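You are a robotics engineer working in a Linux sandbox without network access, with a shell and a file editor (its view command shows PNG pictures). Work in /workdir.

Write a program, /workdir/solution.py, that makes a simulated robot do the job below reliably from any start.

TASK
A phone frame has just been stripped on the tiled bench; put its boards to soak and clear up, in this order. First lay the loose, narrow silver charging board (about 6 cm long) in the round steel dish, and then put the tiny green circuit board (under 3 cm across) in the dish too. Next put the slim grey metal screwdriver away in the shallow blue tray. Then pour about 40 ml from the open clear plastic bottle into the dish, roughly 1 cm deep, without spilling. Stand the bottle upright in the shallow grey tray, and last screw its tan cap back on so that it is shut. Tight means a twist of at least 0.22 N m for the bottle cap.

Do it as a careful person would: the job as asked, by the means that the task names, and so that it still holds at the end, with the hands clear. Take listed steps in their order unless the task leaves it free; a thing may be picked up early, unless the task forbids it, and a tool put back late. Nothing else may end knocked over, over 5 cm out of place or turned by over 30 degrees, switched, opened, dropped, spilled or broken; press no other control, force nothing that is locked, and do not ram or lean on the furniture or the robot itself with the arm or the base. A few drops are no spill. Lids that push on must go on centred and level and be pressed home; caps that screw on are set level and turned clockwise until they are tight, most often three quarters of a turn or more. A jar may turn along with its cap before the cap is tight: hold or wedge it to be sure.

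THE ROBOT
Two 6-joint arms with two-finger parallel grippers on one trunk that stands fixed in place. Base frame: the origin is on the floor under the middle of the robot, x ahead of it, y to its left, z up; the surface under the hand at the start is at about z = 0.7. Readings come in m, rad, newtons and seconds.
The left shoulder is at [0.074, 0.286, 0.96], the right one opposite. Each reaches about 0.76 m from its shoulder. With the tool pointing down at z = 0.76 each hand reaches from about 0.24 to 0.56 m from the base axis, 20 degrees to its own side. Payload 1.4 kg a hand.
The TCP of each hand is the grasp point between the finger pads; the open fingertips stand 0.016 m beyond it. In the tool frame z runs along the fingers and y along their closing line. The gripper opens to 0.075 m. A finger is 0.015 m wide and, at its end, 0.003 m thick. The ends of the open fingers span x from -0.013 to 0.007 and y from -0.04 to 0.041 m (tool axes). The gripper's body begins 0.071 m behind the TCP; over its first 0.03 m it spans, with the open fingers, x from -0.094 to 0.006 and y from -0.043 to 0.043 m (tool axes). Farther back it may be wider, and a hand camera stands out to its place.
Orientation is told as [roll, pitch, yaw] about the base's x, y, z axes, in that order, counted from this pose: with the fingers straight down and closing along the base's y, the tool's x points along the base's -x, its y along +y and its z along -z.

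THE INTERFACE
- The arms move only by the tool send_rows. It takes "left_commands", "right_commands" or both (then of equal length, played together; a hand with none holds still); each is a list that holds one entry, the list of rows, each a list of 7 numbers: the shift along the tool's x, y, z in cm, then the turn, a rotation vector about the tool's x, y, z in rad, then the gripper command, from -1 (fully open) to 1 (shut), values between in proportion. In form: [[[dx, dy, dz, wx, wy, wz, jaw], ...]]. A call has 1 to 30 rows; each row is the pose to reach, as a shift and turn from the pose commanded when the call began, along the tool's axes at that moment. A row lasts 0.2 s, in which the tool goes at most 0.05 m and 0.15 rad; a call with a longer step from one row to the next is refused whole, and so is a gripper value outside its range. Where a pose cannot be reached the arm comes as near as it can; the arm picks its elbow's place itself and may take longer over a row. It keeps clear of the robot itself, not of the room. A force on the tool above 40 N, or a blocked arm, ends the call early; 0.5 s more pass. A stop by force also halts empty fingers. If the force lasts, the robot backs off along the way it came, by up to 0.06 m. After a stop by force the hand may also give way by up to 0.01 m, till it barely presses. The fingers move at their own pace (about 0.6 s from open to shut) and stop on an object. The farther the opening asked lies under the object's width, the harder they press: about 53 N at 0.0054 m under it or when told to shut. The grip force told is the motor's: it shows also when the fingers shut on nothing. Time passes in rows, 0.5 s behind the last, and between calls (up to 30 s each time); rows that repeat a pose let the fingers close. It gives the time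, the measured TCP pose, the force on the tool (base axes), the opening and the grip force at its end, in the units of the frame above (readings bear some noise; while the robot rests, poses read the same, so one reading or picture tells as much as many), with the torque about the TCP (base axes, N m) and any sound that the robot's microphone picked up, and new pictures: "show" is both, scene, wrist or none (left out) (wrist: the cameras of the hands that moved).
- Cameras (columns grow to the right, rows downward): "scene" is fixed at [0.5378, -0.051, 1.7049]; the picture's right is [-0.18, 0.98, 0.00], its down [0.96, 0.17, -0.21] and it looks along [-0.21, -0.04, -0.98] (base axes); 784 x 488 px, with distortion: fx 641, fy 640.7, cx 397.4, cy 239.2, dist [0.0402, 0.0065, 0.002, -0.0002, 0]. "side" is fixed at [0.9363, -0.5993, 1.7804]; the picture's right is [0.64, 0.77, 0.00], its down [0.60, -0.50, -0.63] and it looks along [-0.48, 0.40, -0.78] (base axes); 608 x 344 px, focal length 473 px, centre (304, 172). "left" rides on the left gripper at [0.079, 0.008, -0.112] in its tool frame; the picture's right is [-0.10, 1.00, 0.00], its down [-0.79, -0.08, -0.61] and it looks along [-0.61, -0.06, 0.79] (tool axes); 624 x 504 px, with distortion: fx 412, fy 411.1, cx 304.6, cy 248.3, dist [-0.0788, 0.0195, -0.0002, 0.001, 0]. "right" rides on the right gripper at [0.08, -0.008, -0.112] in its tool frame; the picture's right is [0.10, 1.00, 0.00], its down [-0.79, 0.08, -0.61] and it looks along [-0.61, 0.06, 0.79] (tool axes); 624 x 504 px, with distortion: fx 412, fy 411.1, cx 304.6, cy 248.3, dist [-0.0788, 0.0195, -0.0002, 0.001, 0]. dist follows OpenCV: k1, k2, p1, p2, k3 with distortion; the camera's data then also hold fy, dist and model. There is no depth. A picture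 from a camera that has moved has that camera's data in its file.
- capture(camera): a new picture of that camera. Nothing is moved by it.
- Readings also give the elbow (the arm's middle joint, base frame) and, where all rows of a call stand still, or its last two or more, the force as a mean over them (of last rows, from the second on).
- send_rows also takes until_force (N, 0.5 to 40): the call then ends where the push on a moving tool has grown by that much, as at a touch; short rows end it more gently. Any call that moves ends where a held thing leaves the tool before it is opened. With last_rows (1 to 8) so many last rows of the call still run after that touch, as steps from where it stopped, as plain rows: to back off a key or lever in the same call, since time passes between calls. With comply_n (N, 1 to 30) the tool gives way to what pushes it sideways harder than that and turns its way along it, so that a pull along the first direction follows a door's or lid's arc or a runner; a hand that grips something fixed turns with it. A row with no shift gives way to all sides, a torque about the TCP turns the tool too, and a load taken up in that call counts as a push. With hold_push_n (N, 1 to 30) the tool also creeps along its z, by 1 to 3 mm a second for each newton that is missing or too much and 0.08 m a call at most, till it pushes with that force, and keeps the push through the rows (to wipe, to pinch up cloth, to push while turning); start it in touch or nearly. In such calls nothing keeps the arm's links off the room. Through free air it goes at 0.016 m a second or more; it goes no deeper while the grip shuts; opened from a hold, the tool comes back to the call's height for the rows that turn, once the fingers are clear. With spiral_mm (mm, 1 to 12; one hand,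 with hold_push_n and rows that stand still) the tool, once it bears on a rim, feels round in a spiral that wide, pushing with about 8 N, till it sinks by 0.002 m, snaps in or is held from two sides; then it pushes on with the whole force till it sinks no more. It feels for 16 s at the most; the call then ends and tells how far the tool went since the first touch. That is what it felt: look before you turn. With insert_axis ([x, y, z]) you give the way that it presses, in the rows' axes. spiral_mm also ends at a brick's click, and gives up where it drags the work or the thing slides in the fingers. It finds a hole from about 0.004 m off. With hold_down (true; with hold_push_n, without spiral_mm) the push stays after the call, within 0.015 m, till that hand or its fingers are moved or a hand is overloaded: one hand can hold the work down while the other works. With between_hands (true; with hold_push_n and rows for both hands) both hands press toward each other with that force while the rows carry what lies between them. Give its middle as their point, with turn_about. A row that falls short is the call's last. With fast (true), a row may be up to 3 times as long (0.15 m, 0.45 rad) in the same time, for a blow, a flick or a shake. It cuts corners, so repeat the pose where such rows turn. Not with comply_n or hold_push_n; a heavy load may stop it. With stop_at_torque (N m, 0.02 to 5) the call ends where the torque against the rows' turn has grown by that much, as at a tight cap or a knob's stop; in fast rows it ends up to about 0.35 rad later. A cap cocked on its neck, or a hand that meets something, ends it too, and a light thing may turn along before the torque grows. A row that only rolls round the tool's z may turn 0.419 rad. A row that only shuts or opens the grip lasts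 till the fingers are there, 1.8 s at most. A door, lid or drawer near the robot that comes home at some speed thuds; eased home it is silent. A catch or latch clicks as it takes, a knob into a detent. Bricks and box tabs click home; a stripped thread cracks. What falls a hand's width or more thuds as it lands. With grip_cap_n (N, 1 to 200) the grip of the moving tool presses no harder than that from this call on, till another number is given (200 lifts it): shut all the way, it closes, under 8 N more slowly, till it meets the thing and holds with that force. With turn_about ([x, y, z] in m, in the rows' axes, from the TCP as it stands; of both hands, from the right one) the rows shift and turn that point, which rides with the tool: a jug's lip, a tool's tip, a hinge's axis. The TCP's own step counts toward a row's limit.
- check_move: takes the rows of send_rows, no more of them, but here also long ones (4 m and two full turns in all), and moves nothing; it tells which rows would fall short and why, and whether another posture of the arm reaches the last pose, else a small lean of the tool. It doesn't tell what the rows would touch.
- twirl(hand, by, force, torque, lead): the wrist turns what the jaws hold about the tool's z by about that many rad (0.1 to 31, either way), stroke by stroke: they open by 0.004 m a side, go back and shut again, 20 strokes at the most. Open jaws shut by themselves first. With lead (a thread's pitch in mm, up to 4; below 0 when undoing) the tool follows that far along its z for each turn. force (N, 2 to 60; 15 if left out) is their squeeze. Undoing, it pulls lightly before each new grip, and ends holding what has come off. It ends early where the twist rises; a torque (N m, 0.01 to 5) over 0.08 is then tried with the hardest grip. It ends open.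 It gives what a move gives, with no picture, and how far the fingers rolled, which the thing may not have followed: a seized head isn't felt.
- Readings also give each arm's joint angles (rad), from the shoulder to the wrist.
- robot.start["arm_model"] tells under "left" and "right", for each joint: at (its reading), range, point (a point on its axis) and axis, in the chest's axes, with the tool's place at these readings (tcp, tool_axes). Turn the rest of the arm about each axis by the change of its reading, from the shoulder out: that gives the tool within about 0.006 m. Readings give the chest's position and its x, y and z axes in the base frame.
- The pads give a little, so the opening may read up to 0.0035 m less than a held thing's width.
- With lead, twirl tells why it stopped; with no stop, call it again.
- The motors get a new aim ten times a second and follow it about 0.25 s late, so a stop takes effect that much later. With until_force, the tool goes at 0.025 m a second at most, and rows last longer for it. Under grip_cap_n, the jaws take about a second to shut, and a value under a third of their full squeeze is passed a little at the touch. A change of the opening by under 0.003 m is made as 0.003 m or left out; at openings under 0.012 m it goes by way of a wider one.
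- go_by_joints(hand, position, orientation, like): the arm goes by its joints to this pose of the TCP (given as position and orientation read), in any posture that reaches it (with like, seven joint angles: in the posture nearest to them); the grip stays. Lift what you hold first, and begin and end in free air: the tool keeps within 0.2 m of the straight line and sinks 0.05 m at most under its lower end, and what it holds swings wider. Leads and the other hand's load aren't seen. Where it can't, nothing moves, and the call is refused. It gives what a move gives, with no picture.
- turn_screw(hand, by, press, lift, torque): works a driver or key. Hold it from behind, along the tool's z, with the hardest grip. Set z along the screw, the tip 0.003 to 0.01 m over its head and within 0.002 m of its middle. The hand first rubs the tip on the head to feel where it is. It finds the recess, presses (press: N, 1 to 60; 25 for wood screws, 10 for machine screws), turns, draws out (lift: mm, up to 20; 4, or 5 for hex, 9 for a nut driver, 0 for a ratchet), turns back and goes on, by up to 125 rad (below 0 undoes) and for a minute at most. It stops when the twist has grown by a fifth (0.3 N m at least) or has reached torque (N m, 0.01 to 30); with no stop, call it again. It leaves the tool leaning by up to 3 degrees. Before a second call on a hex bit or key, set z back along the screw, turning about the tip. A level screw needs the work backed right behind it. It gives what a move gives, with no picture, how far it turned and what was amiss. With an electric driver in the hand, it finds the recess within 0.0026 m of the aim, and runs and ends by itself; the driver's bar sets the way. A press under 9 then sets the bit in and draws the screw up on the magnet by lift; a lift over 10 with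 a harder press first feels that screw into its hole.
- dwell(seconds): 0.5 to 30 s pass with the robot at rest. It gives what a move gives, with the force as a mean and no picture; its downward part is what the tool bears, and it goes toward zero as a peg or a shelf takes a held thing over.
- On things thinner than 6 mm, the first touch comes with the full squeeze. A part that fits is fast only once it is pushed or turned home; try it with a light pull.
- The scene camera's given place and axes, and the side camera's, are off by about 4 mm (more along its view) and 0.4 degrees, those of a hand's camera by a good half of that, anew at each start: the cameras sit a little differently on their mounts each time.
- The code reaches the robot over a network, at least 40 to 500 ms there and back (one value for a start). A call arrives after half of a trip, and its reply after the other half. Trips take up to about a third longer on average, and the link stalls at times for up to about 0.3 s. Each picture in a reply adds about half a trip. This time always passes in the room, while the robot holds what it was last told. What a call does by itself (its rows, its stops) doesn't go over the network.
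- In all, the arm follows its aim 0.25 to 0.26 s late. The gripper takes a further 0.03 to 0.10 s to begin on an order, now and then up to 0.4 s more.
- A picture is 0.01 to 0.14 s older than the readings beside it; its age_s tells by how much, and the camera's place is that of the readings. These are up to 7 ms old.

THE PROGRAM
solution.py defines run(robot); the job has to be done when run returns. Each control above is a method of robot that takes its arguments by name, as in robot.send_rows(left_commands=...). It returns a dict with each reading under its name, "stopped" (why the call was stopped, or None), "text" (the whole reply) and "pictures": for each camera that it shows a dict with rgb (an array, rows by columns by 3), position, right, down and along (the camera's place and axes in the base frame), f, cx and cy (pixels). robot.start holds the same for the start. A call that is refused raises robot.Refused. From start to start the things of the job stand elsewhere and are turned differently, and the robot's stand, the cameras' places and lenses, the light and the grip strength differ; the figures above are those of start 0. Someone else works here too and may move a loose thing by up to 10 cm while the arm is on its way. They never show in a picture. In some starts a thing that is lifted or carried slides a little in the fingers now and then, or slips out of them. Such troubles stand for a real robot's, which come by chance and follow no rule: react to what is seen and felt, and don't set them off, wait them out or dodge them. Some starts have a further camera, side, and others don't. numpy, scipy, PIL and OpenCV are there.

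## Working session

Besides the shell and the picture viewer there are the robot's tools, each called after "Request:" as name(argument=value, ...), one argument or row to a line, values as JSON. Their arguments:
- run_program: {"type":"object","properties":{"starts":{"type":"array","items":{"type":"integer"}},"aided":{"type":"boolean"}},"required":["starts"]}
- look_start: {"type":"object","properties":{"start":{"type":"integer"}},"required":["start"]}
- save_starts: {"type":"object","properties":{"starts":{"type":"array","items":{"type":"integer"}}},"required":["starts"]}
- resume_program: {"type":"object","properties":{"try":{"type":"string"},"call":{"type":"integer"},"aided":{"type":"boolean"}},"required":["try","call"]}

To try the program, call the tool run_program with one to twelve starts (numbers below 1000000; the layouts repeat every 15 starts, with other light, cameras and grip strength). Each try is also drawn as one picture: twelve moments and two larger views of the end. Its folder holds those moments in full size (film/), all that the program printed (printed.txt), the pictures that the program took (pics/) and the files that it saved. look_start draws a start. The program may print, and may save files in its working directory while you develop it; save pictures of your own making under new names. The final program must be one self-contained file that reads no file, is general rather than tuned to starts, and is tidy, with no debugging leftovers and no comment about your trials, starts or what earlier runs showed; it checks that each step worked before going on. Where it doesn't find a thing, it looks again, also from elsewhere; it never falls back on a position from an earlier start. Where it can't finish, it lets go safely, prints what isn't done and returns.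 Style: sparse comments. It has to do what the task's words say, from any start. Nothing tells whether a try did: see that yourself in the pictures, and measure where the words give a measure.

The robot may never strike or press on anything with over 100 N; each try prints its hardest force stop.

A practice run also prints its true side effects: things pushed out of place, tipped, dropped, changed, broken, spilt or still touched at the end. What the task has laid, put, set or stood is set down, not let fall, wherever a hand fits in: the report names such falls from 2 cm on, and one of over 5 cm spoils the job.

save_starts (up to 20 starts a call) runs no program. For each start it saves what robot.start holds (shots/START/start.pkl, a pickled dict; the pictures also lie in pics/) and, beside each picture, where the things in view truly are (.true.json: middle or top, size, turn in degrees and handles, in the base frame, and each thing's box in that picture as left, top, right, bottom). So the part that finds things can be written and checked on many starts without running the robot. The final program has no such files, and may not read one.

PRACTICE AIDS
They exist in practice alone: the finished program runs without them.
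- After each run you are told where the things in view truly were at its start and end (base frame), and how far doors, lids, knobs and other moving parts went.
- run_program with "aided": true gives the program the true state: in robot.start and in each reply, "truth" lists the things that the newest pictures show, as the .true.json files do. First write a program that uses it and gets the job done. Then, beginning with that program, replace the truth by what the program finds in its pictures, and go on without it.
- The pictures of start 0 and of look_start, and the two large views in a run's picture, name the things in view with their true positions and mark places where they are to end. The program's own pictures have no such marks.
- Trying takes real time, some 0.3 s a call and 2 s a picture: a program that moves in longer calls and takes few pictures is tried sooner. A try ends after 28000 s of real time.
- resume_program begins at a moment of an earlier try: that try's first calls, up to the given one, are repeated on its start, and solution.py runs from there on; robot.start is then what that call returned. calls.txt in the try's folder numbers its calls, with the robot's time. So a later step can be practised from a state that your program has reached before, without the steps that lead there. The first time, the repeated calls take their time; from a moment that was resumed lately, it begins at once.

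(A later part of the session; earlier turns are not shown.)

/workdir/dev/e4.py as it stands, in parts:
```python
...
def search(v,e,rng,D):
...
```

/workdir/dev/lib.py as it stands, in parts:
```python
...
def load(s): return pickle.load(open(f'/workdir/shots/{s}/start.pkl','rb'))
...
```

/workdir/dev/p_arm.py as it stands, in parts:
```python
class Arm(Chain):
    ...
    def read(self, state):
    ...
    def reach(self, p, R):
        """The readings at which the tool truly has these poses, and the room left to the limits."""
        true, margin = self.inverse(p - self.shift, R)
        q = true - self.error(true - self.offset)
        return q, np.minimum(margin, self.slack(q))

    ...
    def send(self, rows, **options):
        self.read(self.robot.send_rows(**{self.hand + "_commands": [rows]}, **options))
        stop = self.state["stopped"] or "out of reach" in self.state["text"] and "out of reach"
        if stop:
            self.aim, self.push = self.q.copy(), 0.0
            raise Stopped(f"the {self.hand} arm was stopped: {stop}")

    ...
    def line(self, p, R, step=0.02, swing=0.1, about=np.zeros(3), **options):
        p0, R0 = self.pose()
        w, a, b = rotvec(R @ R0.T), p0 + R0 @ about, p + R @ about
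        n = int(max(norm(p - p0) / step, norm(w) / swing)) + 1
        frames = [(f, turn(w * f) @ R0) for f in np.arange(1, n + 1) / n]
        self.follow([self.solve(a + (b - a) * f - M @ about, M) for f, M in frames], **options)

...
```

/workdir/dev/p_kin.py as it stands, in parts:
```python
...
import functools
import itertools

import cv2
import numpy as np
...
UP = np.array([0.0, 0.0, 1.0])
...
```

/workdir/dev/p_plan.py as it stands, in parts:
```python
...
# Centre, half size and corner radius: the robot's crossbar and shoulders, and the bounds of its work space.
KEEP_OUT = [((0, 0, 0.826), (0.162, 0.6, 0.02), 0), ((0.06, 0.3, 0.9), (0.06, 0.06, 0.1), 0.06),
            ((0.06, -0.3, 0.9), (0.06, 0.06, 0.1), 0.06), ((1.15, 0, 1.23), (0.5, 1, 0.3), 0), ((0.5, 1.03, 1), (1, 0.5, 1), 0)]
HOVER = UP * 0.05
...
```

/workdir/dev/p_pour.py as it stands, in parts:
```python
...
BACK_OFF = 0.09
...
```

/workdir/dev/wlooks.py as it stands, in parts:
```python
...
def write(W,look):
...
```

```bash
cd /workdir/dev; cat p_pour.py xrun.py y2.py lib.py t16.py t18.py; sed -n '/^#LOOKS/,/^#END/p' p_view.py | cut -c1-250
```

```text
LIP = np.array([0.012, 0, 0.156])
TILTS, LIP_HEIGHTS = rad([60, 75, 85, 95, 105, 118]), [0.135, 0.095, 0.074, 0.066, 0.064, 0.064]
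BACK_OFF = 0.09


def cheapest(cost, failure):
    if not np.isfinite(np.min(cost)):
        raise Trouble(failure)
    return np.argmin(cost)


class Pourer(Tidier):
    """Pours with one hand while the other hand's camera watches the level."""

    def tilted(self, hold, tilt, toward, spin):
        """The tool's pose that keeps the bottle's lip over the dish."""
        frame = turn_about(UP, toward) @ turn_about([0, 1.0, 0], tilt)
        lip = self.things["dish"].foot + UP * np.interp(tilt, TILTS, LIP_HEIGHTS) - heading(toward) * 0.008
        return hold.tool(lip - frame @ LIP, frame @ turn_about(UP, spin))

    def choose_pour(self, arm, hold):
        toward, spin = grid(rad(np.arange(0, 360, 10)), rad(np.arange(-100, 101, 10)))
        balls = np.vstack([hand_balls(0.07), hold.balls])
        cost = 0.4 * abs(spin) + np.mean([self.strain(arm, *self.tilted(hold, tilt, toward, spin), balls, ["bottle"], [0])
                                          for tilt in TILTS], 0)
        return cost.min(), toward[cost.argmin()], spin[cost.argmin()]

    def choose_stand(self, arm, hold):
        """Where in the grey tray the bottle can be stood, let go of, and capped from above."""
        x, y, yaw = grid(np.linspace(-0.04, 0.04, 5), [-0.01, 0, 0.01], rad(np.arange(0, 360, 10)))
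        feet = self.things["grey tray"].carry(np.c_[x, y, 0 * x + FLOORS["grey tray"]])
        p, R = hold.tool(feet, turn_about(UP, yaw))
        cost = 5 * abs(x) + 20 * abs(y) + self.strain(arm, p, R, hand_balls(FULL_OPENING), ["bottle"], [0, HOVER, -R[:, :, 2] * BACK_OFF])
        cost += 2 * self.strain(arm, feet + UP * 0.16, tool_axes(bearing(feet - arm.base)), hand_balls(0.04), ["bottle"])
        return cost.min(), p[cost.argmin()], R[cost.argmin()]

    def choose_clasp(self, bottle):
        """The arm and tool pose for taking the bottle by its sides."""
        least, best = np.inf, None
        for arm, lean, height in itertools.product(self.arms, rad([58, 65]), (0.075, 0.085)):
            yaw = bearing(bottle.foot - arm.base) + rad(np.arange(-60, 61, 5))
            p, R = np.tile(bottle.foot + UP * height, (len(yaw), 1)), tool_axes(yaw, lean)
            cost = self.strain(arm, p, R, hand_balls(FULL_OPENING), ["bottle"], [0, UP * 0.012, -R[:, :, 2] * BACK_OFF])
            k = (cost + 0.3 * norm(arm.reach(p, R)[0] - arm.q, axis=1) + 0.3 * abs(yaw - yaw.mean())).argmin()
            if cost[k] < least:
                hold = Hold(Thing("bottle", [*bottle.pose[:2], yaw[k]]), p[k], R[k])
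                total = cost[k] + self.choose_pour(arm, hold)[0] + self.choose_stand(arm, hold)[0]
                least, best = (total, (arm, p[k], R[k], hold)) if total < least else (least, best)
        if not best:
            raise Trouble("no hand can get at the bottle")
        return best

    def look_at_bottle(self, arm):
        """Fit the bottle's outline from several first guesses across the line of sight."""
        view, old, fits = self.shoot(arm), self.things.pop("bottle"), []
        for aside, ahead in itertools.product(np.arange(-0.03, 0.031, 0.006), (-0.015, 0.015)):
            guess = old.foot + turn_about(UP, bearing(old.foot - view.t)) @ [ahead, aside, 0]
            thing = refine(view, Thing("bottle", guess * [1, 1, 0], old.floor), (12, 8, 5, 3, 2.5))
            fits.append((agreement(view)[0], len(fits), thing))
        count, _, thing = max(fits)
        if count < 70:
            self.mistakes.append(("bottle", old.pose[:2]))
            raise Trouble("the bottle is not where it was seen")
        self.things["bottle"] = thing
        return thing

    def take_bottle(self):
        arm, p, R, hold = self.choose_clasp(self.things["bottle"])
        arm.jaw, back = -1.0, -R[:, 2] * BACK_OFF
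        self.go(arm, p + back, R)
        for share in (1, 1, 0.7):
            arm.settle(p + back * share, R)
            p = self.look_at_bottle(arm).foot - R @ hold.foot
        arm.settle(p + back * 0.6, R, 0.0006)
        arm.line(p, R, step=0.005)
        arm.grip(0, rows=4, grip_cap_n=200)
        if not 0.06 < arm.width < 0.072:
            raise Trouble("the bottle is not between the fingers")
        arm.hold = Hold(Thing("bottle", [*self.things.pop("bottle").pose[:2], bearing(R[:, 2])]), *arm.pose())
        arm.line(p + UP * 0.015, R, step=0.004)
        return arm

    def choose_watch(self, arm):
        """A pose from which the free hand sees the dish's far wall, low enough for the liquid to show."""
        dish = self.things["dish"]
        yaw, roll, slope, distance = grid(rad(np.arange(0, 360, 15)), rad(np.arange(-90, 91, 30)), rad([25, 28, 31]), [0.24, 0.28, 0.32, 0.37])
        sight = heading(yaw) * np.cos(slope)[:, None] - UP * np.sin(slope)[:, None]
        R = turn(sight * roll[:, None]) @ tool_axes(yaw, np.arccos(-GAZE[0]) - slope)
        eyes = dish.foot + UP * 0.02 - sight * distance[:, None]
        p = eyes - R @ arm.eye
        cost = self.strain(arm, p, R, hand_balls(FULL_OPENING), shifts=[0]) + 8 * distance + 0.1 * abs(roll)
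        rays = np.linspace(dish.foot + UP * 0.01 + heading(yaw + np.array([[-0.8], [0], [0.8]])) * 0.038, eyes, 30)
        gaps = [thing.distance(rays) for thing in self.things.values() if thing is not dish]
        gaps.append(self.distance_to(self.other(arm), rays) - 0.007)
        k = cheapest(np.where(np.min(gaps, (0, 1, 2)) > 0, cost, np.inf), "the free hand cannot watch the dish")
        return p[k], R[k]

    def prepare_pour(self, arm):
        watcher = self.other(arm)
        for _ in range(3):
            dish, (cost, *way) = self.things["dish"], self.choose_pour(arm, arm.hold)
            cheapest(cost, "the dish is out of the bottle's reach")
            self.claims = {arm: [arm.solve(*self.tilted(arm.hold, tilt, *way)) for tilt in TILTS]}
            self.go(watcher, *self.choose_watch(watcher))
            if norm(self.look(watcher, "dish").foot - dish.foot) < 0.012:
                self.go(arm, *self.tilted(arm.hold, TILTS[0], *way))
                return way
        raise Trouble("the dish does not hold still")

    def tilt(self, arm, way, start, end, swing):
        tilts = np.linspace(start, end, int(abs(end - start) / swing) + 2)[1:]
        arm.follow([arm.solve(*self.tilted(arm.hold, tilt, *way)) for tilt in tilts])

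    def stand(self, arm):
        cost, p, R = self.choose_stand(arm, arm.hold)
        cheapest(cost, "the grey tray is out of the bottle's reach")
        self.go(arm, p + HOVER, R)
        arm.line(p + UP * 0.015, R, step=0.008)
        arm.settle(p + UP * 0.015, R)
        arm.line(p, R, step=0.003, push=2)
        arm.grip(FULL_OPENING)
        (p, R), hold, arm.hold = arm.pose(), arm.hold, None
        self.things["bottle"] = Thing("bottle", (p + R @ hold.foot) * [1, 1, 0], BENCH + FLOORS["grey tray"])
        arm.line(p - R[:, 2] * BACK_OFF, R, step=0.006)


import pickle, time, traceback
deg = np.degrees
np.set_printoptions(precision=4, suppress=True, linewidth=160)
NAMES = {'bottle': 'alcohol bottle', 'blue tray': 'blue board tray', 'grey tray': 'grey scrap tray', 'cap': 'bottle cap', 'charger': 'charging board', 'chip': 'small circuit board', 'screwdriver': 'grey precision screwdriver', 'dish': 'steel alcohol dish', 'phone': 'stripped phone frame', 'can': 'empty red can'}
class Logged:
    def __init__(s, robot):
        s._r = robot; s.start = robot.start; s.Refused = robot.Refused; s.n = 0; s.truth = {}; s.t = 0; s.log = []; s.views = []; s.note(robot.start)
    def note(s, o):
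        s.t = o.get('t', s.t)
        for t in o.get('truth', []) or []: s.truth[t['name']] = dict(t, at=s.n)
    def __getattr__(s, name):
        def f(**k):
            o = getattr(s._r, name)(**k); s.n += 1; s.note(o); s.log.append((name, k, {a: b for a, b in o.items() if a != 'pictures'}))
            extra = [l for l in o['text'].split('\n') if not l.startswith(('t:', 'left_', 'right_', 'chest', 'left joints', 'right joints', 'taken', 'stops so far'))]
            if o.get('stopped') or extra: say(s, name, o.get('stopped'), extra)
            if name == 'capture': s.last = o['pictures'][k['camera']]
            return o
        return f
    def true(s, n):
        t = s.truth.get(NAMES[n])
        return None if t is None else np.array([*t['centre'][:2], rad(t['yaw'] + 90 * (n == 'charger'))])
NOTES = open('notes.txt', 'w')
def say(r, *a): print('[%d %.0fs]' % (r.n, r.t), *a, file=NOTES, flush=True)
def miss(r, th):
    t = r.true(th.name)
    if t is None: return '%s %s' % (th.pose[:2].round(3), deg(th.pose[2]).round())
    per = th.shape.period
    return 'err %s %s' % (((th.pose[:2] - t[:2]) * 1e3).round(1), deg((th.pose[2] - t[2] + per / 2) % per - per / 2).round() if per else '')
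def spy(J, r):
    def keep(view, tag):
        r.views.append(dict(n=r.n, tag=tag, label=r.__dict__.get('label'), time=r.t, view=view, png=cv2.imencode('.png', r.last['rgb'][..., ::-1])[1], pic={k: v for k, v in r.last.items() if k != 'rgb'}, truth={k: dict(v) for k, v in r.truth.items()}, things={k: (t.pose.copy(), t.floor) for k, t in J.things.items()}))
    def wrapm(name, after):
        if not hasattr(J, name): return
        f = getattr(J, name)
        def g(*a, **k):
            o = f(*a, **k); after(o, *a, **k); return o
        setattr(J, name, g)
    wrapm('shoot', lambda v, arm: keep(v, arm.hand))
    wrapm('overhead', lambda v: keep(v, 'scene'))
    def surveyed(o):
        bad = [n + ' ' + (miss(r, J.things[n]) if n in J.things else 'MISSING') for n in SHAPES if n not in J.finished and (n not in J.things or r.true(n) is not None and norm(J.things[n].pose[:2] - r.true(n)[:2]) > .012)]
        if bad and r.n > 5: say(r, 'survey', bad)
    wrapm('survey', surveyed)
    wrapm('calibrate', lambda o: say(r, 'calib', *[deg(a.offset).round(1) for a in J.arms], miss(r, J.things['dish'])))
    wrapm('look', lambda th, arm, name, *a, **k: say(r, 'look', arm.hand, name, miss(r, th)))
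    wrapm('look_at_bottle', lambda th, arm: say(r, 'bottle', miss(r, th)))
    wrapm('pick', lambda arm, *a: say(r, 'picked', arm.hold.name, 'w', arm.width, 'lean', deg(np.arcsin(-arm.pose()[1][2, 0])).round()))
    return wrapm, keep
def save(r):
    out = []
    for d in r.views:
        v = d.pop('view'); v.place(); d.update(t=v.t, R=v.R, free=cv2.imencode('.png', v.free)[1], tcp=getattr(v, 'tcp', None), axes=getattr(v, 'axes', None), width=getattr(v, 'width', None)); out.append(d)
    pickle.dump(out, open('views.pkl', 'wb')); pickle.dump(r.log, open('calls.pkl', 'wb'))
def run(robot):
    r = Logged(robot)
    try: main(r)
    except Exception: traceback.print_exc(file=__import__('sys').stdout)
    finally: save(r)
def tt(r, *names): return [(n, r.truth[NAMES[n]]['centre'], r.truth[NAMES[n]].get('tilt'), r.truth[NAMES[n]]['yaw']) for n in names if NAMES[n] in r.truth and r.truth[NAMES[n]]['at'] == r.n]
def main(r):
    J = Pourer(r); wrapm, keep = spy(J, r)
    def shot(arm, label):
        r.label = label; v = J.shoot(arm); r.label = None; return v
    def put(ok, arm, home):
        arm.grip(.06); shot(arm, 'put ' + home); say(r, 'put', ok, tt(r, 'charger', 'chip', 'screwdriver', home))
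    wrapm('put', put)
    J.survey(); J.calibrate()
    J.stow('charger', 'dish'); J.stow('chip', 'dish'); J.stow('screwdriver', 'blue tray')
    for _ in range(3):
        J.survey()
        try: A = J.take_bottle(); break
        except Trouble as e: print(e); J.recover()
    W = J.other(A); shot(A, 'held'); say(r, 'took', A.width, tt(r, 'bottle'))
    way = J.prepare_pour(A); say(r, 'way', deg(way)); last = TILTS[0]
    for th in (75, 85, 90, 93, 95, 97, 99, 101, 103, 105, 107):
        J.tilt(A, way, last, rad(th), .03 if th < 91 else .01); last = rad(th); r.dwell(seconds=1.5); shot(W, 'watch %d' % th); shot(A, 'tilt %d' % th); say(r, th, tt(r, 'bottle'), deg(np.arccos((A.pose()[1] @ A.hold.axes)[2, 2])).round(1))
    J.tilt(A, way, last, rad(85), .04); r.dwell(seconds=2); shot(W, 'watch back'); shot(A, 'tilt back')
    J.tilt(A, way, rad(85), TILTS[0], .05); J.park([W]); J.stand(A); shot(A, 'stood'); say(r, 'stood', tt(r, 'bottle', 'grey tray'), J.things['bottle'].foot)
    J.finished.add('bottle'); J.survey()
    d = J.things['dish'].foot
    for el in (18, 30, 45, 60):
        yaw = bearing(d - A.base) + np.arange(-1, 1, .1); sl = rad(el); sight = heading(yaw) * np.cos(sl) - UP * np.sin(sl); R = tool_axes(yaw, np.arccos(-GAZE[0]) - sl); p = d + UP * .02 - sight * .22 - R @ A.eye
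        c = J.strain(A, p, R, hand_balls(.075), shifts=[0])
        if np.isfinite(c.min()): J.go(A, p[c.argmin()], R[c.argmin()]); shot(A, 'after %d' % el)
    J.survey(); A = J.pick('cap', 'bottle'); b = J.things['bottle']
    for h, dy in ((.03, 100), (.03, 10), (.03, -80), (.008, -80), (.008, 10), (.008, 100)):
        p, R = A.hold.tool(b.foot + UP * (.156 + h), np.eye(3)); R = tool_axes(bearing(b.foot - A.base) + rad(dy)); p = b.foot + UP * (.156 + h) - R @ A.hold.foot
        if dy == 100 and h == .03: J.go(A, p, R)
        else: A.line(p, R)
        A.settle(p, R); shot(A, 'neck %g %d' % (h, dy)); say(r, h, dy, tt(r, 'bottle', 'cap'), A.pose()[0] + A.pose()[1] @ A.hold.foot)
import sys,os,pickle,time
_src=''.join(open('/workdir/dev/'+f).read() for f in os.environ.get('PARTS','p_kin.py p_arm.py p_view.py p_world.py p_plan.py p_eyes.py p_job.py p_pour.py p_cap.py').split() if os.path.exists('/workdir/dev/'+f))
exec(compile(_src,'all','exec'))
deg=np.degrees
np.set_printoptions(precision=4, suppress=True, linewidth=170)
from ds import data,RUNS
from mont import mont
from lay import layout
KEY={'blue tray':'blue','grey tray':'grey','screwdriver':'driver'}
def truths(tr):
    out={}
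    for n in SHAPES:
        k=KEY.get(n,n)
        if k in tr: out[n]=tr[k]+[0,0,np.pi/2*(n=='charger')]
    return out
class Fake:
    def __init__(s,st): s.start=st
def load(s): return pickle.load(open(f'/workdir/shots/{s}/start.pkl','rb'))
def handview(a,o):
    a.q,a.play,a.state=o['q'],o['play'],o['state']
    return HandView(o['pictures'][a.hand],a)
def cached(s):
    C=pickle.load(open('/workdir/dev/calib.pkl','rb'))[s]; st,caps,tr=data(s); T=truths(tr); T.update(C['things']); arms={h:Arm(Fake(st),h) for h in HANDS}; V={}
    for h,a in arms.items(): a.faults[:]=C['faults'][h]; a.eye=C['eye'][h]
    for k,o in caps:
        if k in HANDS: v=handview(arms[k],o); v.noise[:]=C['noise'][k,o['tag']]; key=k[0]+o['tag']
        else:
            v=View(o['pictures'][k]); key=k+'2'*(k in V)
            if k=='scene': v.noise[:]=C['scene']
        v.place(); v.rgb=o['pictures'][k]['rgb']; V[key]=v
    return T,arms,V
def patch(v,pose,z,half,step):
    a=np.arange(-half[0],half[0]+1e-9,step); b=np.arange(half[1],-half[1]-1e-9,-step); x,y=np.meshgrid(a,b)
    P=np.dstack([x,y,0*x])@turn_about(UP,pose[2]).T+[pose[0],pose[1],z]; u=v.project(P); return v.sample(u,v.rgb[...,::-1].copy()),v.shows(u)

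def room(s,cls=None):
    st=load(s); tr=layout(s%15)
    if s%15: tr['blue']=np.r_[tr['cap'][:2]+[.18,.2],-np.pi/2]
    tr['phone']=np.r_[tr['cap'][:2]+[.26,-.04],-np.pi/2]; tr['can']=np.r_[tr['cap'][:2]+[.226,.414],0]
    J=(cls or Tidier)(Fake(st)); J.things={n:Thing(n,p) for n,p in truths(tr).items()}; J.berth=.015
    for a in J.arms: a.q=a.solve(a.base+[.19,.1*np.sign(a.base[1]),1],tool_axes(0.)); a.aim=a.q.copy()
    return J
from lib import *
for s in range(15):
    J=room(s,Pourer); t0=time.time(); J.parked=set(J.arms)
    for n in ('charger','chip','screwdriver'): J.things.pop(n)
    try:
        a,p,R,h=J.choose_clasp(J.things['bottle']); o='%s lean %.0f h %.3f dyaw %.0f m %.2f'%(a.hand[0],deg(np.arccos(-R[2,2])),p[2],deg(bearing(R[:,2])-bearing(p-a.base)),a.reach(p,R)[1])
        a.q=J.route(a,a.solve(p-R[:,2]*.09,R))[-1]; J.parked.discard(a); a.q=a.solve(p+UP*.015,R); a.hold=h; J.things.pop('bottle')
        c,*way=J.choose_pour(a,h); o+=' pour c %.2f %s'%(c,deg(way).round())
        J.claims={a:[a.solve(*J.tilted(h,t,*way)) for t in TILTS]}; w=J.other(a); p,R=J.choose_watch(w); e=p+R@w.eye-J.things['dish'].foot
        o+=' watch az %.0f d %.2f el %.0f m %.2f'%(deg(bearing(e)),norm(e),deg(np.arcsin((e[2]-.02)/norm(e-UP*.02))),w.reach(p,R)[1]); w.q=J.route(w,w.solve(p,R))[-1]; J.parked.discard(w)
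        a.q=J.route(a,J.claims[a][0])[-1]; J.claims={}; w.q=J.route(w,w.solve(w.base+[.19,.1*np.sign(w.base[1]),1],tool_axes(0.)))[-1]; J.parked.add(w)
        c,p,R=J.choose_stand(a,h); o+=' stand c %.2f dyaw %.0f off %s'%(c,deg(bearing(R[:,2])-bearing(p-a.base)),(p-J.things['grey tray'].foot)[:2].round(2)); J.route(a,a.solve(p+HOVER,R))
    except Trouble as e: o+=' '+str(e)
    print(s,o,'t %.1f'%(time.time()-t0),flush=True); o=''
from lib import *
import re,collections
O=pickle.load(open('/workdir/runs/021_start2/chk.pkl','rb')); a=room(2,Pourer).arms[0]; b=hand_balls(.075)
def gaps(q):
    p,R,A,P=a.forward(q); c=p[:,None]+b[:,:3]@flip(R)
    return np.array([prism(c-ctr,half,cor)-b[:,3] for ctr,half,cor in KEEP_OUT[:2]]),c,P
bad=[];ok=[]
for qs,t in O:
    m=re.search(r'short: row (\d+)',t); k=int(m[1])-1 if m else 30
    g,c,P=gaps(qs)
    if k: ok.append(g[:,:k].min())
    if m:
        gi=g[:,k]; i,j=np.unravel_index(gi.argmin(),gi.shape); bad.append((gi.min(),i,j,c[k,j],qs[k],P[k,3],re.search(r'\(row \d+: ([^;]*)',t)[1][-12:],c[k,0]))
print(np.sort(ok)[:30].round(3)); print(np.sort([x[0] for x in bad]).round(3)[::4])
for x in sorted(bad,key=lambda x:-x[0])[:28]: print(round(x[0],3),x[1],b[x[2]],x[3].round(2),'cam',x[7].round(2),x[4].round(1),x[5].round(2))
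#LOOKS
LOOKS = {
    "blue tray": (-2.6, dict(edge=1.5), dict(blue=4.5),
                  dict(blue=-1)),
    "grey tray": (-3.7, dict(edge=2.5, hard=2.6), dict(grey=3.9, dark=2.3, busy=-2.4),
                  dict(grey=-3.4)),
    "phone": (-3.6, dict(hard=4.7), dict(tan=-1.8, sharp=2.5),
              dict(grey=-5.5, tan=1.5, bright=-5.8)),
    "dish": (-4.2, dict(edge=1.7, hard=6.1), dict(tan=-3.3, dark=4.7, sharp=0.2),
             dict()),
    "can": (-7.0, dict(edge=3.9, hard=2.8), dict(grey=1.6, tan=1.4, red=2.8, sharp=4.2),
            dict(green=-2.3, busy=1.3, sharp=1.9)),
    "bottle": (-1.8, dict(edge=3.1, hard=3), dict(tan=-2.9, dark=-2.8, busy=3),
               dict(grey=-3.5, dark=-3.5, sharp=-1.2)),
    "cap": (-3.7, dict(edge=5.1, hard=3.4), dict(busy=-2.9),
            dict()),
    "chip": (-4.3, dict(edge=2, hard=2), dict(grey=1.3, tan=-2.3, green=4, sharp=1.3),
             dict()),
    "charger": (-3.9, dict(hard=2.5), dict(grey=1.8, tan=-3.1, dark=-5.7, busy=4.5),
                dict(grey=-9.7, dark=-4.8)),
    "screwdriver": (-3.9, dict(hard=5.7), dict(grey=0.9, tan=-1.8),
                    dict(grey=-7.4, tan=-3.8, dark=-10.7, busy=5.8)),
}
#END
```

View /workdir/start0/pics/000_scene.png

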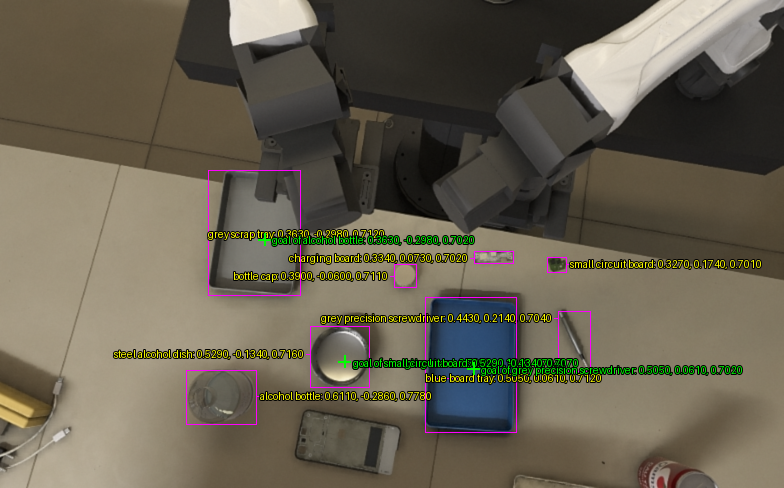

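```bash
cd /workdir/dev; cat y3.py t14.py x7.py; cat ../runs/020*/notes.txt | tail -30; ls ../runs
```

```text
def main(r):
    import re
    J = Pourer(r); J.park(J.arms); a = J.arms[0]; rng = np.random.default_rng(1); out = []
    a.glide([a.solve(np.array([.36, .15, .95]), tool_axes(0.))]); p0, R0 = a.forward(a.aim)[:2]
    while len(out) < 400:
        q = rng.uniform(a.limits[:, 0] + .05, a.limits[:, 1] - .05); p, R = a.forward(q)[:2]
        if not (.72 < p[2] < 1.1 and .12 < p[0] < .42 and -.2 < p[1] < .45 and R[2, 2] < -.2) or norm(a.inverse(p, R)[0] - q) > .01: continue
        qs = a.aim + (q - a.aim) * (np.linspace(0, 1, 31)[1:, None] ** .6); P, M = a.forward(qs)[:2]
        rows = [[*map(float, R0.T @ (p - p0) * 100), *map(float, rotvec(R0.T @ R)), -1.] for p, R in zip(P, M)]
        try: t = r._r.check_move(left_commands=[rows])['text']
        except Exception as e: t = 'REF ' + str(e)
        out.append((qs, t))
    pickle.dump(out, open('chk.pkl', 'wb'))
from lib import *
for s in range(15):
    J=room(s); out=[]; t0=time.time()
    for n,h in (('charger','dish'),('chip','dish'),('screwdriver','blue tray')):
        th=J.things[n]; g=J.choose_grip(th,J.places(n,h)); tag=''
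        if not g: g=J.choose_grip(th,J.waysides(h)); tag='RELAY'
        if not g: out.append(n+' NONE'); continue
        a,p,R,w=g; q0=a.q.copy(); r1=J.route(a,a.solve(p+HOVER,R)); a.q=r1[-1]; a.hold=Hold(J.things.pop(n),p,R)
        c,p2,R2=J.choose_place(a,a.hold,w,*(J.waysides(h) if tag else J.places(n,h))); a.state=dict(a.state); a.state[a.hand+'_grip_width']=w
        r2=J.route(a,a.solve(p2+HOVER,R2)); zs=a.pose(np.vstack([np.linspace(x,y,10) for x,y in zip([a.q,*r2],r2)]))[0][:,2]
        out.append('%s %s%s lean %3.0f m %.2f/%.2f c %.1f zmax %.3f'%(n[:4],a.hand[0],tag,deg(np.arcsin(-R[2,0])),a.reach(p+HOVER,R)[1],a.reach(p2+HOVER,R2)[1],c,zs.max())); a.hold=None; a.q=q0
    print(s,' | '.join(out),'t %.1f'%(time.time()-t0),flush=True)
def main(r):
    L, A = arms(r); A.jaw = 1.
    p, R = A.pose(); about = np.array([.002, 0, 0]); c = p + R @ about; yaw = 90
    def spin(yaw, by, push, n, **k):
        z = A.pose()[0][2]; path = []
        for i in range(n):
            R = tool_axes(rad(yaw - by * (i + 1) / n)); path.append(A.solve(np.r_[c[:2], z] - R @ about, R))
        s = A.follow(path, push=push, **k); yaw -= by; rep(A, 'push %d yaw %d' % (push, yaw), c - R @ about, R); print('     lag', deg(A.aim - A.q).round(2), s and s[:80], A.state.get('right_mean force')); tr(r, 'right')
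        return yaw, s
    yaw, s = spin(yaw, 0, 22, 4)
    yaw, s = spin(yaw, 60, 22, 10)
    for push in (22, 22, 22, 24, 24, 26, 26, 28, 28):
        yaw, s = spin(yaw, 10, push, 6)
        if s: yaw, s = spin(yaw, 0, push, 4)
    for tq in (.1, .15, .2, .25):
        yaw, s = spin(yaw, -5, 25, 4)
        yaw, s = spin(yaw, 15, 25, 8, stop_at_torque=tq)
    p, R = A.pose(); A.follow([A.q] * 4, touch=True); A.grip(.055); rep(A, 'open', p, R); A.line(p + UP * .05, R); tr(r, 'right')
[40 116s] calib [-0.   0.1 -0.9  6.1  0.7 -0.1] [-0.3 -0.8 -0.3 -0.4 -0.7  3.1] err [-5.3 -0.1] 
[44 128s] look right charger err [-4.4  2.9] -0.0
[48 138s] picked charger w 0.015 lean 0.0
[50 143s] look right dish err [-6.4  0.6] 
[57 155s] put True [('charger', [0.44, -0.004, 0.706], 0, -131.0), ('chip', [0.31, 0.193, 0.701], 0, 140.0), ('screwdriver', [0.35, 0.237, 0.704], 0, -20.0), ('dish', [0.441, -0.006, 0.716], 0, 129.0)]
[61 166s] look left chip err [-4.  -4.1] 1.0
[69 181s] picked chip w 0.022 lean -0.0
[71 187s] look left dish err [-6.6 -3.5] 
[81 202s] put True [('charger', [0.44, -0.004, 0.706], 0, -131.0), ('chip', [0.44, -0.003, 0.708], 0, 72.0), ('screwdriver', [0.35, 0.237, 0.704], 0, -20.0), ('dish', [0.441, -0.006, 0.716], 0, 129.0)]
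[85 213s] look left screwdriver err [-11.5   2.3] -0.0
[87 216s] look left screwdriver err [-4.9  0.1] 174.0
[95 232s] picked screwdriver w 0.0073 lean -0.0
[97 236s] look left blue tray err [-5.1 -0.1] -0.0
[107 252s] put True [('charger', [0.44, -0.004, 0.706], 0, -131.0), ('chip', [0.44, -0.003, 0.708], 0, 72.0), ('screwdriver', [0.519, 0.188, 0.706], 18, -71.0), ('blue tray', [0.52, 0.19, 0.712], 0, -90.0)]
[115 267s] bottle err [-6.7 -1.9] 
[117 269s] bottle err [-6.7 -1.4] 
[122 275s] bottle err [-6.6 -1.3] 
[130 288s] took 0.0693 [('bottle', [0.58, -0.183, 0.783], 2, 163.0)]
[131 296s] send_rows None ["left hand out of reach, approached as far as the arm can: row 24 (row 24: the arm would meet the robot's body; short by 0.007 m and 0.017 rad)"]
002_start0
003_start0
004_start0
004_start1
005_start0
006_start0
007_start0
008_start0
009_start0
010_start0
011_start0
012_start0
013_start0
014_start16
014_start22
014_start26
015_start17
015_start23
015_start26
015_start27
015_start29
015_start35
015_start39
016_start17
017_start23
017_start26
017_start27
017_start29
017_start35
017_start39
018_start0
019_start0
020_start2
021_start2
```

```bash
cd /workdir/dev; python3 - <<'E'
import pickle,re,collections
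O=pickle.load(open('/workdir/runs/021_start2/chk.pkl','rb'))
seen=set()
for q,t in O:
    k=re.sub(r'[\d.]+','N',t)[:400]
    k=re.sub(r'(row N, )+','rows ',k)
    if k not in seen and len(seen)<5: seen.add(k); print(t[:700]); print('--')
import glob
for f in glob.glob('/workdir/runs/*/notes.txt')+glob.glob('/workdir/runs/*/printed.txt'):
    for l in open(f):
        if 'out of reach' in l: print(f,l[:400])
E
```

```text
every row is in reach
--
left hand would fall short: row 23, 24, 25, 26, 27, 28, 29, 30 (row 23: the arm would meet the robot's body; short by 0.007 m and 0.035 rad; no clear posture reaches the last pose from here)
--
left hand would fall short: row 25, 26, 27, 28, 29, 30 (row 25: the arm would meet the robot's body; short by 0.013 m and 0.07 rad; no clear posture reaches the last pose from here)
--
left hand would fall short: row 17, 18, 19, 20, 21, 22, 23, 24, 25, 26, 27, 28, 29, 30 (row 17: the arm would meet the robot's body; short by 0.007 m and 0.052 rad; no clear posture reaches the last pose from here)
--
left hand would fall short: row 26, 27, 28, 29, 30 (row 26: the arm would meet the robot's body; short by 0.003 m and 0.035 rad; no clear posture reaches the last pose from here; it does with the tool turned by [0.227, 0.105, 0.087] rad about the base axes)
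--
/workdir/runs/020_start2/notes.txt [131 296s] send_rows None ["left hand out of reach, approached as far as the arm can: row 24 (row 24: the arm would meet the robot's body; short by 0.007 m and 0.017 rad)"]

/workdir/runs/014_start22/printed.txt   [call 28 send_rows] None ["left hand out of reach, approached as far as the arm can: row 5 (row 5: the arm would meet the robot's body; short by 0.014 m and 0.0 rad)"]

/workdir/runs/006_start0/printed.txt   [call 1 send_rows] None ['left hand out of reach, approached as far as the arm can: row 15 (row 15: the arm would meet the other arm; short by 0.009 m and 0.07 rad)']

/workdir/runs/006_start0/printed.txt   [call 38 send_rows] None ['right hand out of reach, approached as far as the arm can: row 2 (row 2: the arm would meet the other arm; short by 0.003 m and 0.017 rad)']

/workdir/runs/006_start0/printed.txt   [call 42 send_rows] None ['right hand out of reach, approached as far as the arm can: row 3 (row 3: the arm would meet the other arm; short by 0.004 m and 0.052 rad)']

/workdir/runs/006_start0/printed.txt   [call 46 send_rows] None ['right hand out of reach, approached as far as the arm can: row 2 (row 2: the arm would meet the other arm; short by 0.004 m and 0.035 rad)']

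/workdir/runs/006_start0/printed.txt   [call 50 send_rows] None ['right hand out of reach, approached as far as the arm can: row 2 (row 2: the arm would meet the other arm; short by 0.004 m and 0.035 rad)']

/workdir/runs/006_start0/printed.txt   [call 54 send_rows] None ['right hand out of reach, approached as far as the arm can: row 2 (row 2: the arm would meet the other arm; short by 0.003 m and 0.035 rad)']

/workdir/runs/020_start2/printed.txt <run_path>.Stopped: the left arm was stopped: out of reach

/workdir/runs/016_start17/printed.txt   [call 13 send_rows] None ['left hand out of reach, approached as far as the arm can: row 9 (row 9: joint 4 at its end (1 is at the shoulder); short by 0.005 m and 0.052 rad)']
```

View /workdir/start0/pics/000_side.png

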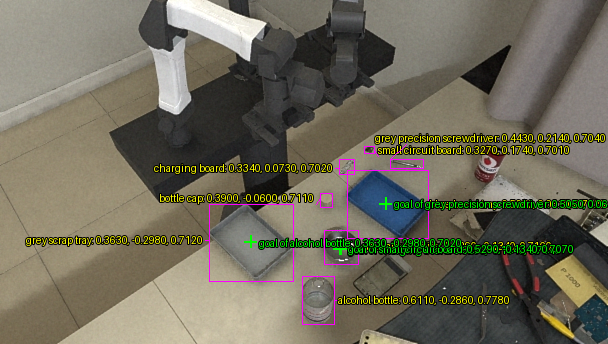

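```bash
cd /workdir/dev; python3 - <<'E'
import re
s=open('p_kin.py').read()
s=s.replace("import itertools\n","import itertools\nimport re\n")
open('p_kin.py','w').write(s)
s=open('p_arm.py').read()
s=s.replace('''        stop = self.state["stopped"] or "out of reach" in self.state["text"] and "out of reach"
''','''        short = re.search(r"out of reach[^:]*: row ([\\d, ]+)", self.state["text"])
        missed = [int(row) for row in short[1].replace(",", " ").split()] if short else []
        stop = self.state["stopped"] or (len(missed) > 4 or len(rows) in missed) and "out of reach"
''')
open('p_arm.py','w').write(s)
s=open('p_plan.py').read()
s=s.replace('''KEEP_OUT = [((0, 0, 0.826), (0.162, 0.6, 0.02), 0), ((0.06, 0.3, 0.9), (0.06, 0.06, 0.1), 0.06),
            ((0.06, -0.3, 0.9), (0.06, 0.06, 0.1), 0.06),''','''KEEP_OUT = [((0, 0, 0.833), (0.168, 0.6, 0.027), 0), ((0.06, 0.3, 0.9), (0.065, 0.065, 0.135), 0.065),
            ((0.06, -0.3, 0.9), (0.065, 0.065, 0.135), 0.065),''')
open('p_plan.py','w').write(s)
s=open('p_pour.py').read()
s=s.replace("[0, UP * 0.012, -R[:, :, 2] * BACK_OFF]","[0, HOVER * 0.8, -R[:, :, 2] * BACK_OFF]").replace("arm.line(p + UP * 0.015, R, step=0.004)\n        return arm","arm.line(p + HOVER * 0.8, R, step=0.004)\n        return arm")
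s=s.replace("+ 8 * distance + 0.1 * abs(roll)","+ 8 * distance + 0.1 * abs(roll) + 0.03 / (p[:, 0] - 0.12).clip(1e-3)")
open('p_pour.py','w').write(s)
E
sed -i 's/p+UP\*.015/p+UP*.04/' t16.py
export OMP_NUM_THREADS=1; timeout 280 python3 t14.py; timeout 280 python3 t16.py
```

```text
0 char r lean   4 m 0.60/0.44 c 0.9 zmax 0.772 | chip r lean  20 m 0.17/0.66 c 0.5 zmax 0.778 | scre l lean  -0 m 0.77/0.33 c 0.5 zmax 0.769 t 0.6
1 char l lean   4 m 1.00/0.64 c 0.9 zmax 0.772 | chip l lean   4 m 0.79/0.66 c 0.6 zmax 0.777 | scre l lean -20 m 0.75/0.64 c 0.3 zmax 0.770 t 0.6
2 char l lean  -0 m 0.96/0.51 c 1.1 zmax 0.772 | chip l lean  -0 m 0.89/0.48 c 0.7 zmax 0.777 | scre l lean  -0 m 0.98/0.51 c 0.4 zmax 0.770 t 0.6
3 char l lean   4 m 0.85/0.33 c 1.0 zmax 0.772 | chip l lean  -4 m 0.90/0.40 c 0.8 zmax 0.777 | scre l lean  -0 m 0.50/0.58 c 0.4 zmax 0.776 t 1.0
4 char l lean   4 m 1.00/0.69 c 0.9 zmax 0.772 | chip l lean  -0 m 0.86/0.67 c 0.6 zmax 0.777 | scre l lean  -0 m 0.93/0.57 c 0.3 zmax 0.770 t 0.7
5 char l lean   4 m 0.79/0.50 c 0.9 zmax 0.772 | chip l lean  -4 m 0.93/0.48 c 0.9 zmax 0.777 | scre l lean  -0 m 0.97/0.57 c 0.3 zmax 0.770 t 0.6
6 char l lean  20 m 0.89/0.29 c 1.0 zmax 0.774 | chip l lean  20 m 0.77/0.32 c 0.6 zmax 0.779 | scre l lean  -0 m 0.87/0.35 c 0.4 zmax 0.772 t 0.6
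7 char l lean   4 m 0.72/0.51 c 1.0 zmax 0.775 | chip l lean  20 m 0.85/0.84 c 0.5 zmax 0.778 | scre l lean -16 m 0.45/0.72 c 0.3 zmax 0.770 t 0.4
8 char l lean   4 m 0.56/0.52 c 1.0 zmax 0.777 | chip l lean  -0 m 0.87/0.50 c 0.7 zmax 0.777 | scre l lean  -0 m 0.87/0.54 c 0.3 zmax 0.769 t 0.7
9 char l lean   4 m 0.96/0.40 c 1.0 zmax 0.772 | chip l lean  12 m 0.71/0.41 c 0.8 zmax 0.779 | scre l lean   4 m 0.86/0.56 c 0.3 zmax 0.770 t 0.6
10 char l lean  -4 m 0.94/0.55 c 1.5 zmax 0.772 | chip l lean  -0 m 0.69/0.57 c 0.7 zmax 0.777 | scre l lean  -0 m 0.90/0.61 c 0.3 zmax 0.769 t 0.6
11 char r lean  20 m 1.19/0.28 c 1.0 zmax 0.772 | chip l lean  24 m 1.02/0.40 c 0.5 zmax 0.778 | scre l lean  -8 m 0.58/0.22 c 1.2 zmax 0.770 t 0.5
12 char l lean  -0 m 0.69/0.59 c 1.1 zmax 0.773 | chip lRELAY lean -28 m 0.69/0.55 c 1.4 zmax 0.767 | scre l lean  -0 m 0.91/0.69 c 0.3 zmax 0.770 t 0.7
13 char r lean  12 m 0.42/0.41 c 0.9 zmax 0.772 | chip r lean  12 m 0.62/0.45 c 0.5 zmax 0.778 | scre l lean  -4 m 0.88/0.19 c 0.5 zmax 0.770 t 0.8
14 char l lean   4 m 0.99/0.42 c 1.0 zmax 0.772 | chip l lean  16 m 1.04/0.67 c 0.4 zmax 0.778 | scre l lean  -0 m 0.83/0.60 c 0.3 zmax 0.771 t 0.5
0 r lean 58 h 0.785 dyaw -0 m 0.96 pour c 0.33 [120.   0.] watch az 180 d 0.29 el 25 m 0.09 stand c 0.47 dyaw -50 off [0. 0.] t 3.7
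1 r lean 58 h 0.785 dyaw 0 m 0.86 pour c 0.30 [310.   0.] watch az 75 d 0.33 el 25 m 0.25 stand c 0.43 dyaw 54 off [0. 0.] t 1.4
2 r lean 58 h 0.785 dyaw -0 m 0.93 pour c 0.29 [130.   0.] watch az 120 d 0.38 el 25 m 0.36 stand c 0.47 dyaw 48 off [0. 0.] t 1.5
3 r lean 58 h 0.785 dyaw 0 m 0.91 pour c 0.35 [130. -10.] watch az 75 d 0.33 el 25 m 0.29 stand c 0.47 dyaw 47 off [0. 0.] t 1.2
4 r lean 58 h 0.785 dyaw -0 m 0.93 pour c 0.43 [140. -20.] watch az 75 d 0.29 el 28 m 0.23 stand c 0.46 dyaw 52 off [0. 0.] t 1.5
5 r lean 58 h 0.785 dyaw 0 m 1.02 pour c 0.28 [130.   0.] watch az 120 d 0.38 el 25 m 0.36 stand c 0.45 dyaw 53 off [0. 0.] t 1.3
6 r lean 65 h 0.775 dyaw 0 m 0.88 pour c 0.40 [120. -20.] watch az 120 d 0.29 el 25 m 0.39 stand c 0.60 dyaw 47 off [0. 0.] t 3.6
7 r lean 58 h 0.785 dyaw 0 m 0.81 pour c 0.29 [130.   0.] watch az 120 d 0.38 el 25 m 0.36 stand c 0.73 dyaw 51 off [0.   0.02] t 1.8
8 r lean 58 h 0.785 dyaw -0 m 0.95 pour c 0.47 [310.  20.] watch az -165 d 0.29 el 25 m 0.20 there is no clear way for the left arm t 5.9
9 r lean 58 h 0.775 dyaw 25 m 0.88 pour c 0.29 [130.   0.] watch az 165 d 0.29 el 28 m 0.63 there is no clear way for the left arm t 3.2
10 r lean 65 h 0.785 dyaw -10 m 0.92 pour c 0.49 [320.  30.] watch az 75 d 0.29 el 28 m 0.20 stand c 0.67 dyaw 42 off [0. 0.] t 4.7
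11 r lean 58 h 0.785 dyaw 0 m 1.05 pour c 0.42 [300.  20.] watch az -165 d 0.33 el 25 m 0.61 stand c 0.52 dyaw 40 off [0. 0.] t 3.6
12 r lean 58 h 0.785 dyaw -0 m 0.62 pour c 0.28 [310.   0.] watch az 75 d 0.33 el 25 m 0.36 stand c 0.44 dyaw 50 off [0. 0.] t 1.5
13 r lean 58 h 0.785 dyaw 0 m 1.02 pour c 0.31 [290.   0.] watch az -165 d 0.29 el 25 m 0.57 stand c 0.48 dyaw 49 off [0. 0.] t 3.6
14  no hand can get at the bottle t 0.0
```

```bash
cd /workdir/dev; ./mk.sh p_kin.py p_arm.py p_view.py p_world.py p_plan.py p_eyes.py p_job.py p_pour.py xrun.py y2.py; python3 -c "import ast;ast.parse(open('../solution.py').read())"
```

```text
(no output)
```

Request:
run_program(
  starts=[2],
  aided=true,
)

```text
start 2: the program ran to its end; ended at 392 s after 150 calls; force stops 0; side effects: none; picture: runs/022_start2/film.png
truly, at the start (base frame, m): charging board middle [0.277, 0.058, 0.702], turned -78.0 degrees; dish top [0.441, -0.006, 0.704], turned 129.0 degrees; small circuit board middle [0.31, 0.193, 0.701], turned 140.0 degrees; steel alcohol dish middle [0.441, -0.006, 0.716], turned 129.0 degrees; grey precision screwdriver middle [0.35, 0.237, 0.704], turned -20.0 degrees; board tray top [0.52, 0.19, 0.702], turned -90.0 degrees; alcohol bottle middle [0.586, -0.181, 0.778], turned 163.0 degrees; scrap tray top [0.407, -0.229, 0.702], turned -73.0 degrees; bottle cap middle [0.34, -0.01, 0.711], turned -90.0 degrees; grey scrap tray middle [0.407, -0.229, 0.712], turned -73.0 degrees; blue board tray middle [0.52, 0.19, 0.712], turned -90.0 degrees; foil tape strip middle [0.584, -0.012, 0.702], turned -90.0 degrees; empty red can middle [0.566, 0.404, 0.768], turned -132.0 degrees; foil tape tail middle [0.604, -0.012, 0.702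], turned to -0.2 degrees (shut 0.0, open 100.0); stripped phone frame middle [0.6, -0.05, 0.703], turned -90.0 degrees; foil tape tail middle [0.62, -0.012, 0.702], turned to 0.2 degrees (shut 0.0, open 100.0)
truly, at the end (base frame, m): charging board middle [0.44, -0.007, 0.706], turned -40.0 degrees; dish top [0.441, -0.006, 0.704], turned 129.0 degrees; small circuit board middle [0.285, 0.245, 0.701], turned 156.0 degrees; steel alcohol dish middle [0.441, -0.006, 0.716], turned 129.0 degrees; grey precision screwdriver middle [0.35, 0.237, 0.704], turned -20.0 degrees; board tray top [0.52, 0.19, 0.702], turned -90.0 degrees; alcohol bottle middle [0.586, -0.181, 0.778], turned 163.0 degrees; scrap tray top [0.407, -0.229, 0.702], turned -73.0 degrees; blue board tray middle [0.52, 0.19, 0.712], turned -90.0 degrees; bottle cap middle [0.34, -0.01, 0.711], turned -90.0 degrees; empty red can middle [0.566, 0.404, 0.768], turned -132.0 degrees; grey scrap tray middle [0.407, -0.229, 0.712], turned -73.0 degrees; foil tape strip middle [0.584, -0.012, 0.702], turned -90.0 degrees; white backlight panel middle [0.667, 0.276, 0.713], turned -128.0 degrees; small ivory phone shell middle [0.679, 0.251, 0.709], turned -95.0 degrees; foil tape tail middle [0.604, -0.012, 0.702], turned to -0.2 degrees (shut 0.0, open 100.0)
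truly, parts that move: foil tape tail turns from 0 (shut) to 100 (open) degrees: -0.2 at the start, -0.2 to -0.2 on the way, -0.2 at the end; foil tape tail turns from 0 (shut) to 100 (open) degrees: 0.2 at the start, 0.2 to 0.2 on the way, 0.2 at the end; foil tape tail turns from 0 (shut) to 100 (open) degrees: -0.2 at the start, -0.2 to -0.2 on the way, -0.2 at the end; near board catch slides from 0 (shut) to 1 (open) mm: -0 at the start, -0 to -0 on the way, -0 at the end; far board catch slides from 0 (shut) to 1 (open) mm: -0 at the start, -0 to -0 on the way, -0 at the end
Trying again: the chip is not held squarely.
Trying again: the chip is not held squarely.
Trying again: the chip is not held squarely.
Trying again: the chip is not held squarely.
Trying again: the chip is not held squarely.
Trying again: the chip is not held squarely.
Trying again: the chip is not held squarely.
Trying again: the chip is not held squarely.
Traceback (most recent call last):
  File "solution.py", line 1197, in run
    try: main(r)
         ~~~~^^^
  File "solution.py", line 1209, in main
    J.stow('charger', 'dish'); J.stow('chip', 'dish'); J.stow('screwdriver', 'blue tray')
                               ~~~~~~^^^^^^^^^^^^^^^^
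  File "solution.py", line 1007, in stow
    raise Trouble(f"the {name} would not go into the {home}")
<run_path>.Trouble: the chip would not go into the dish
```

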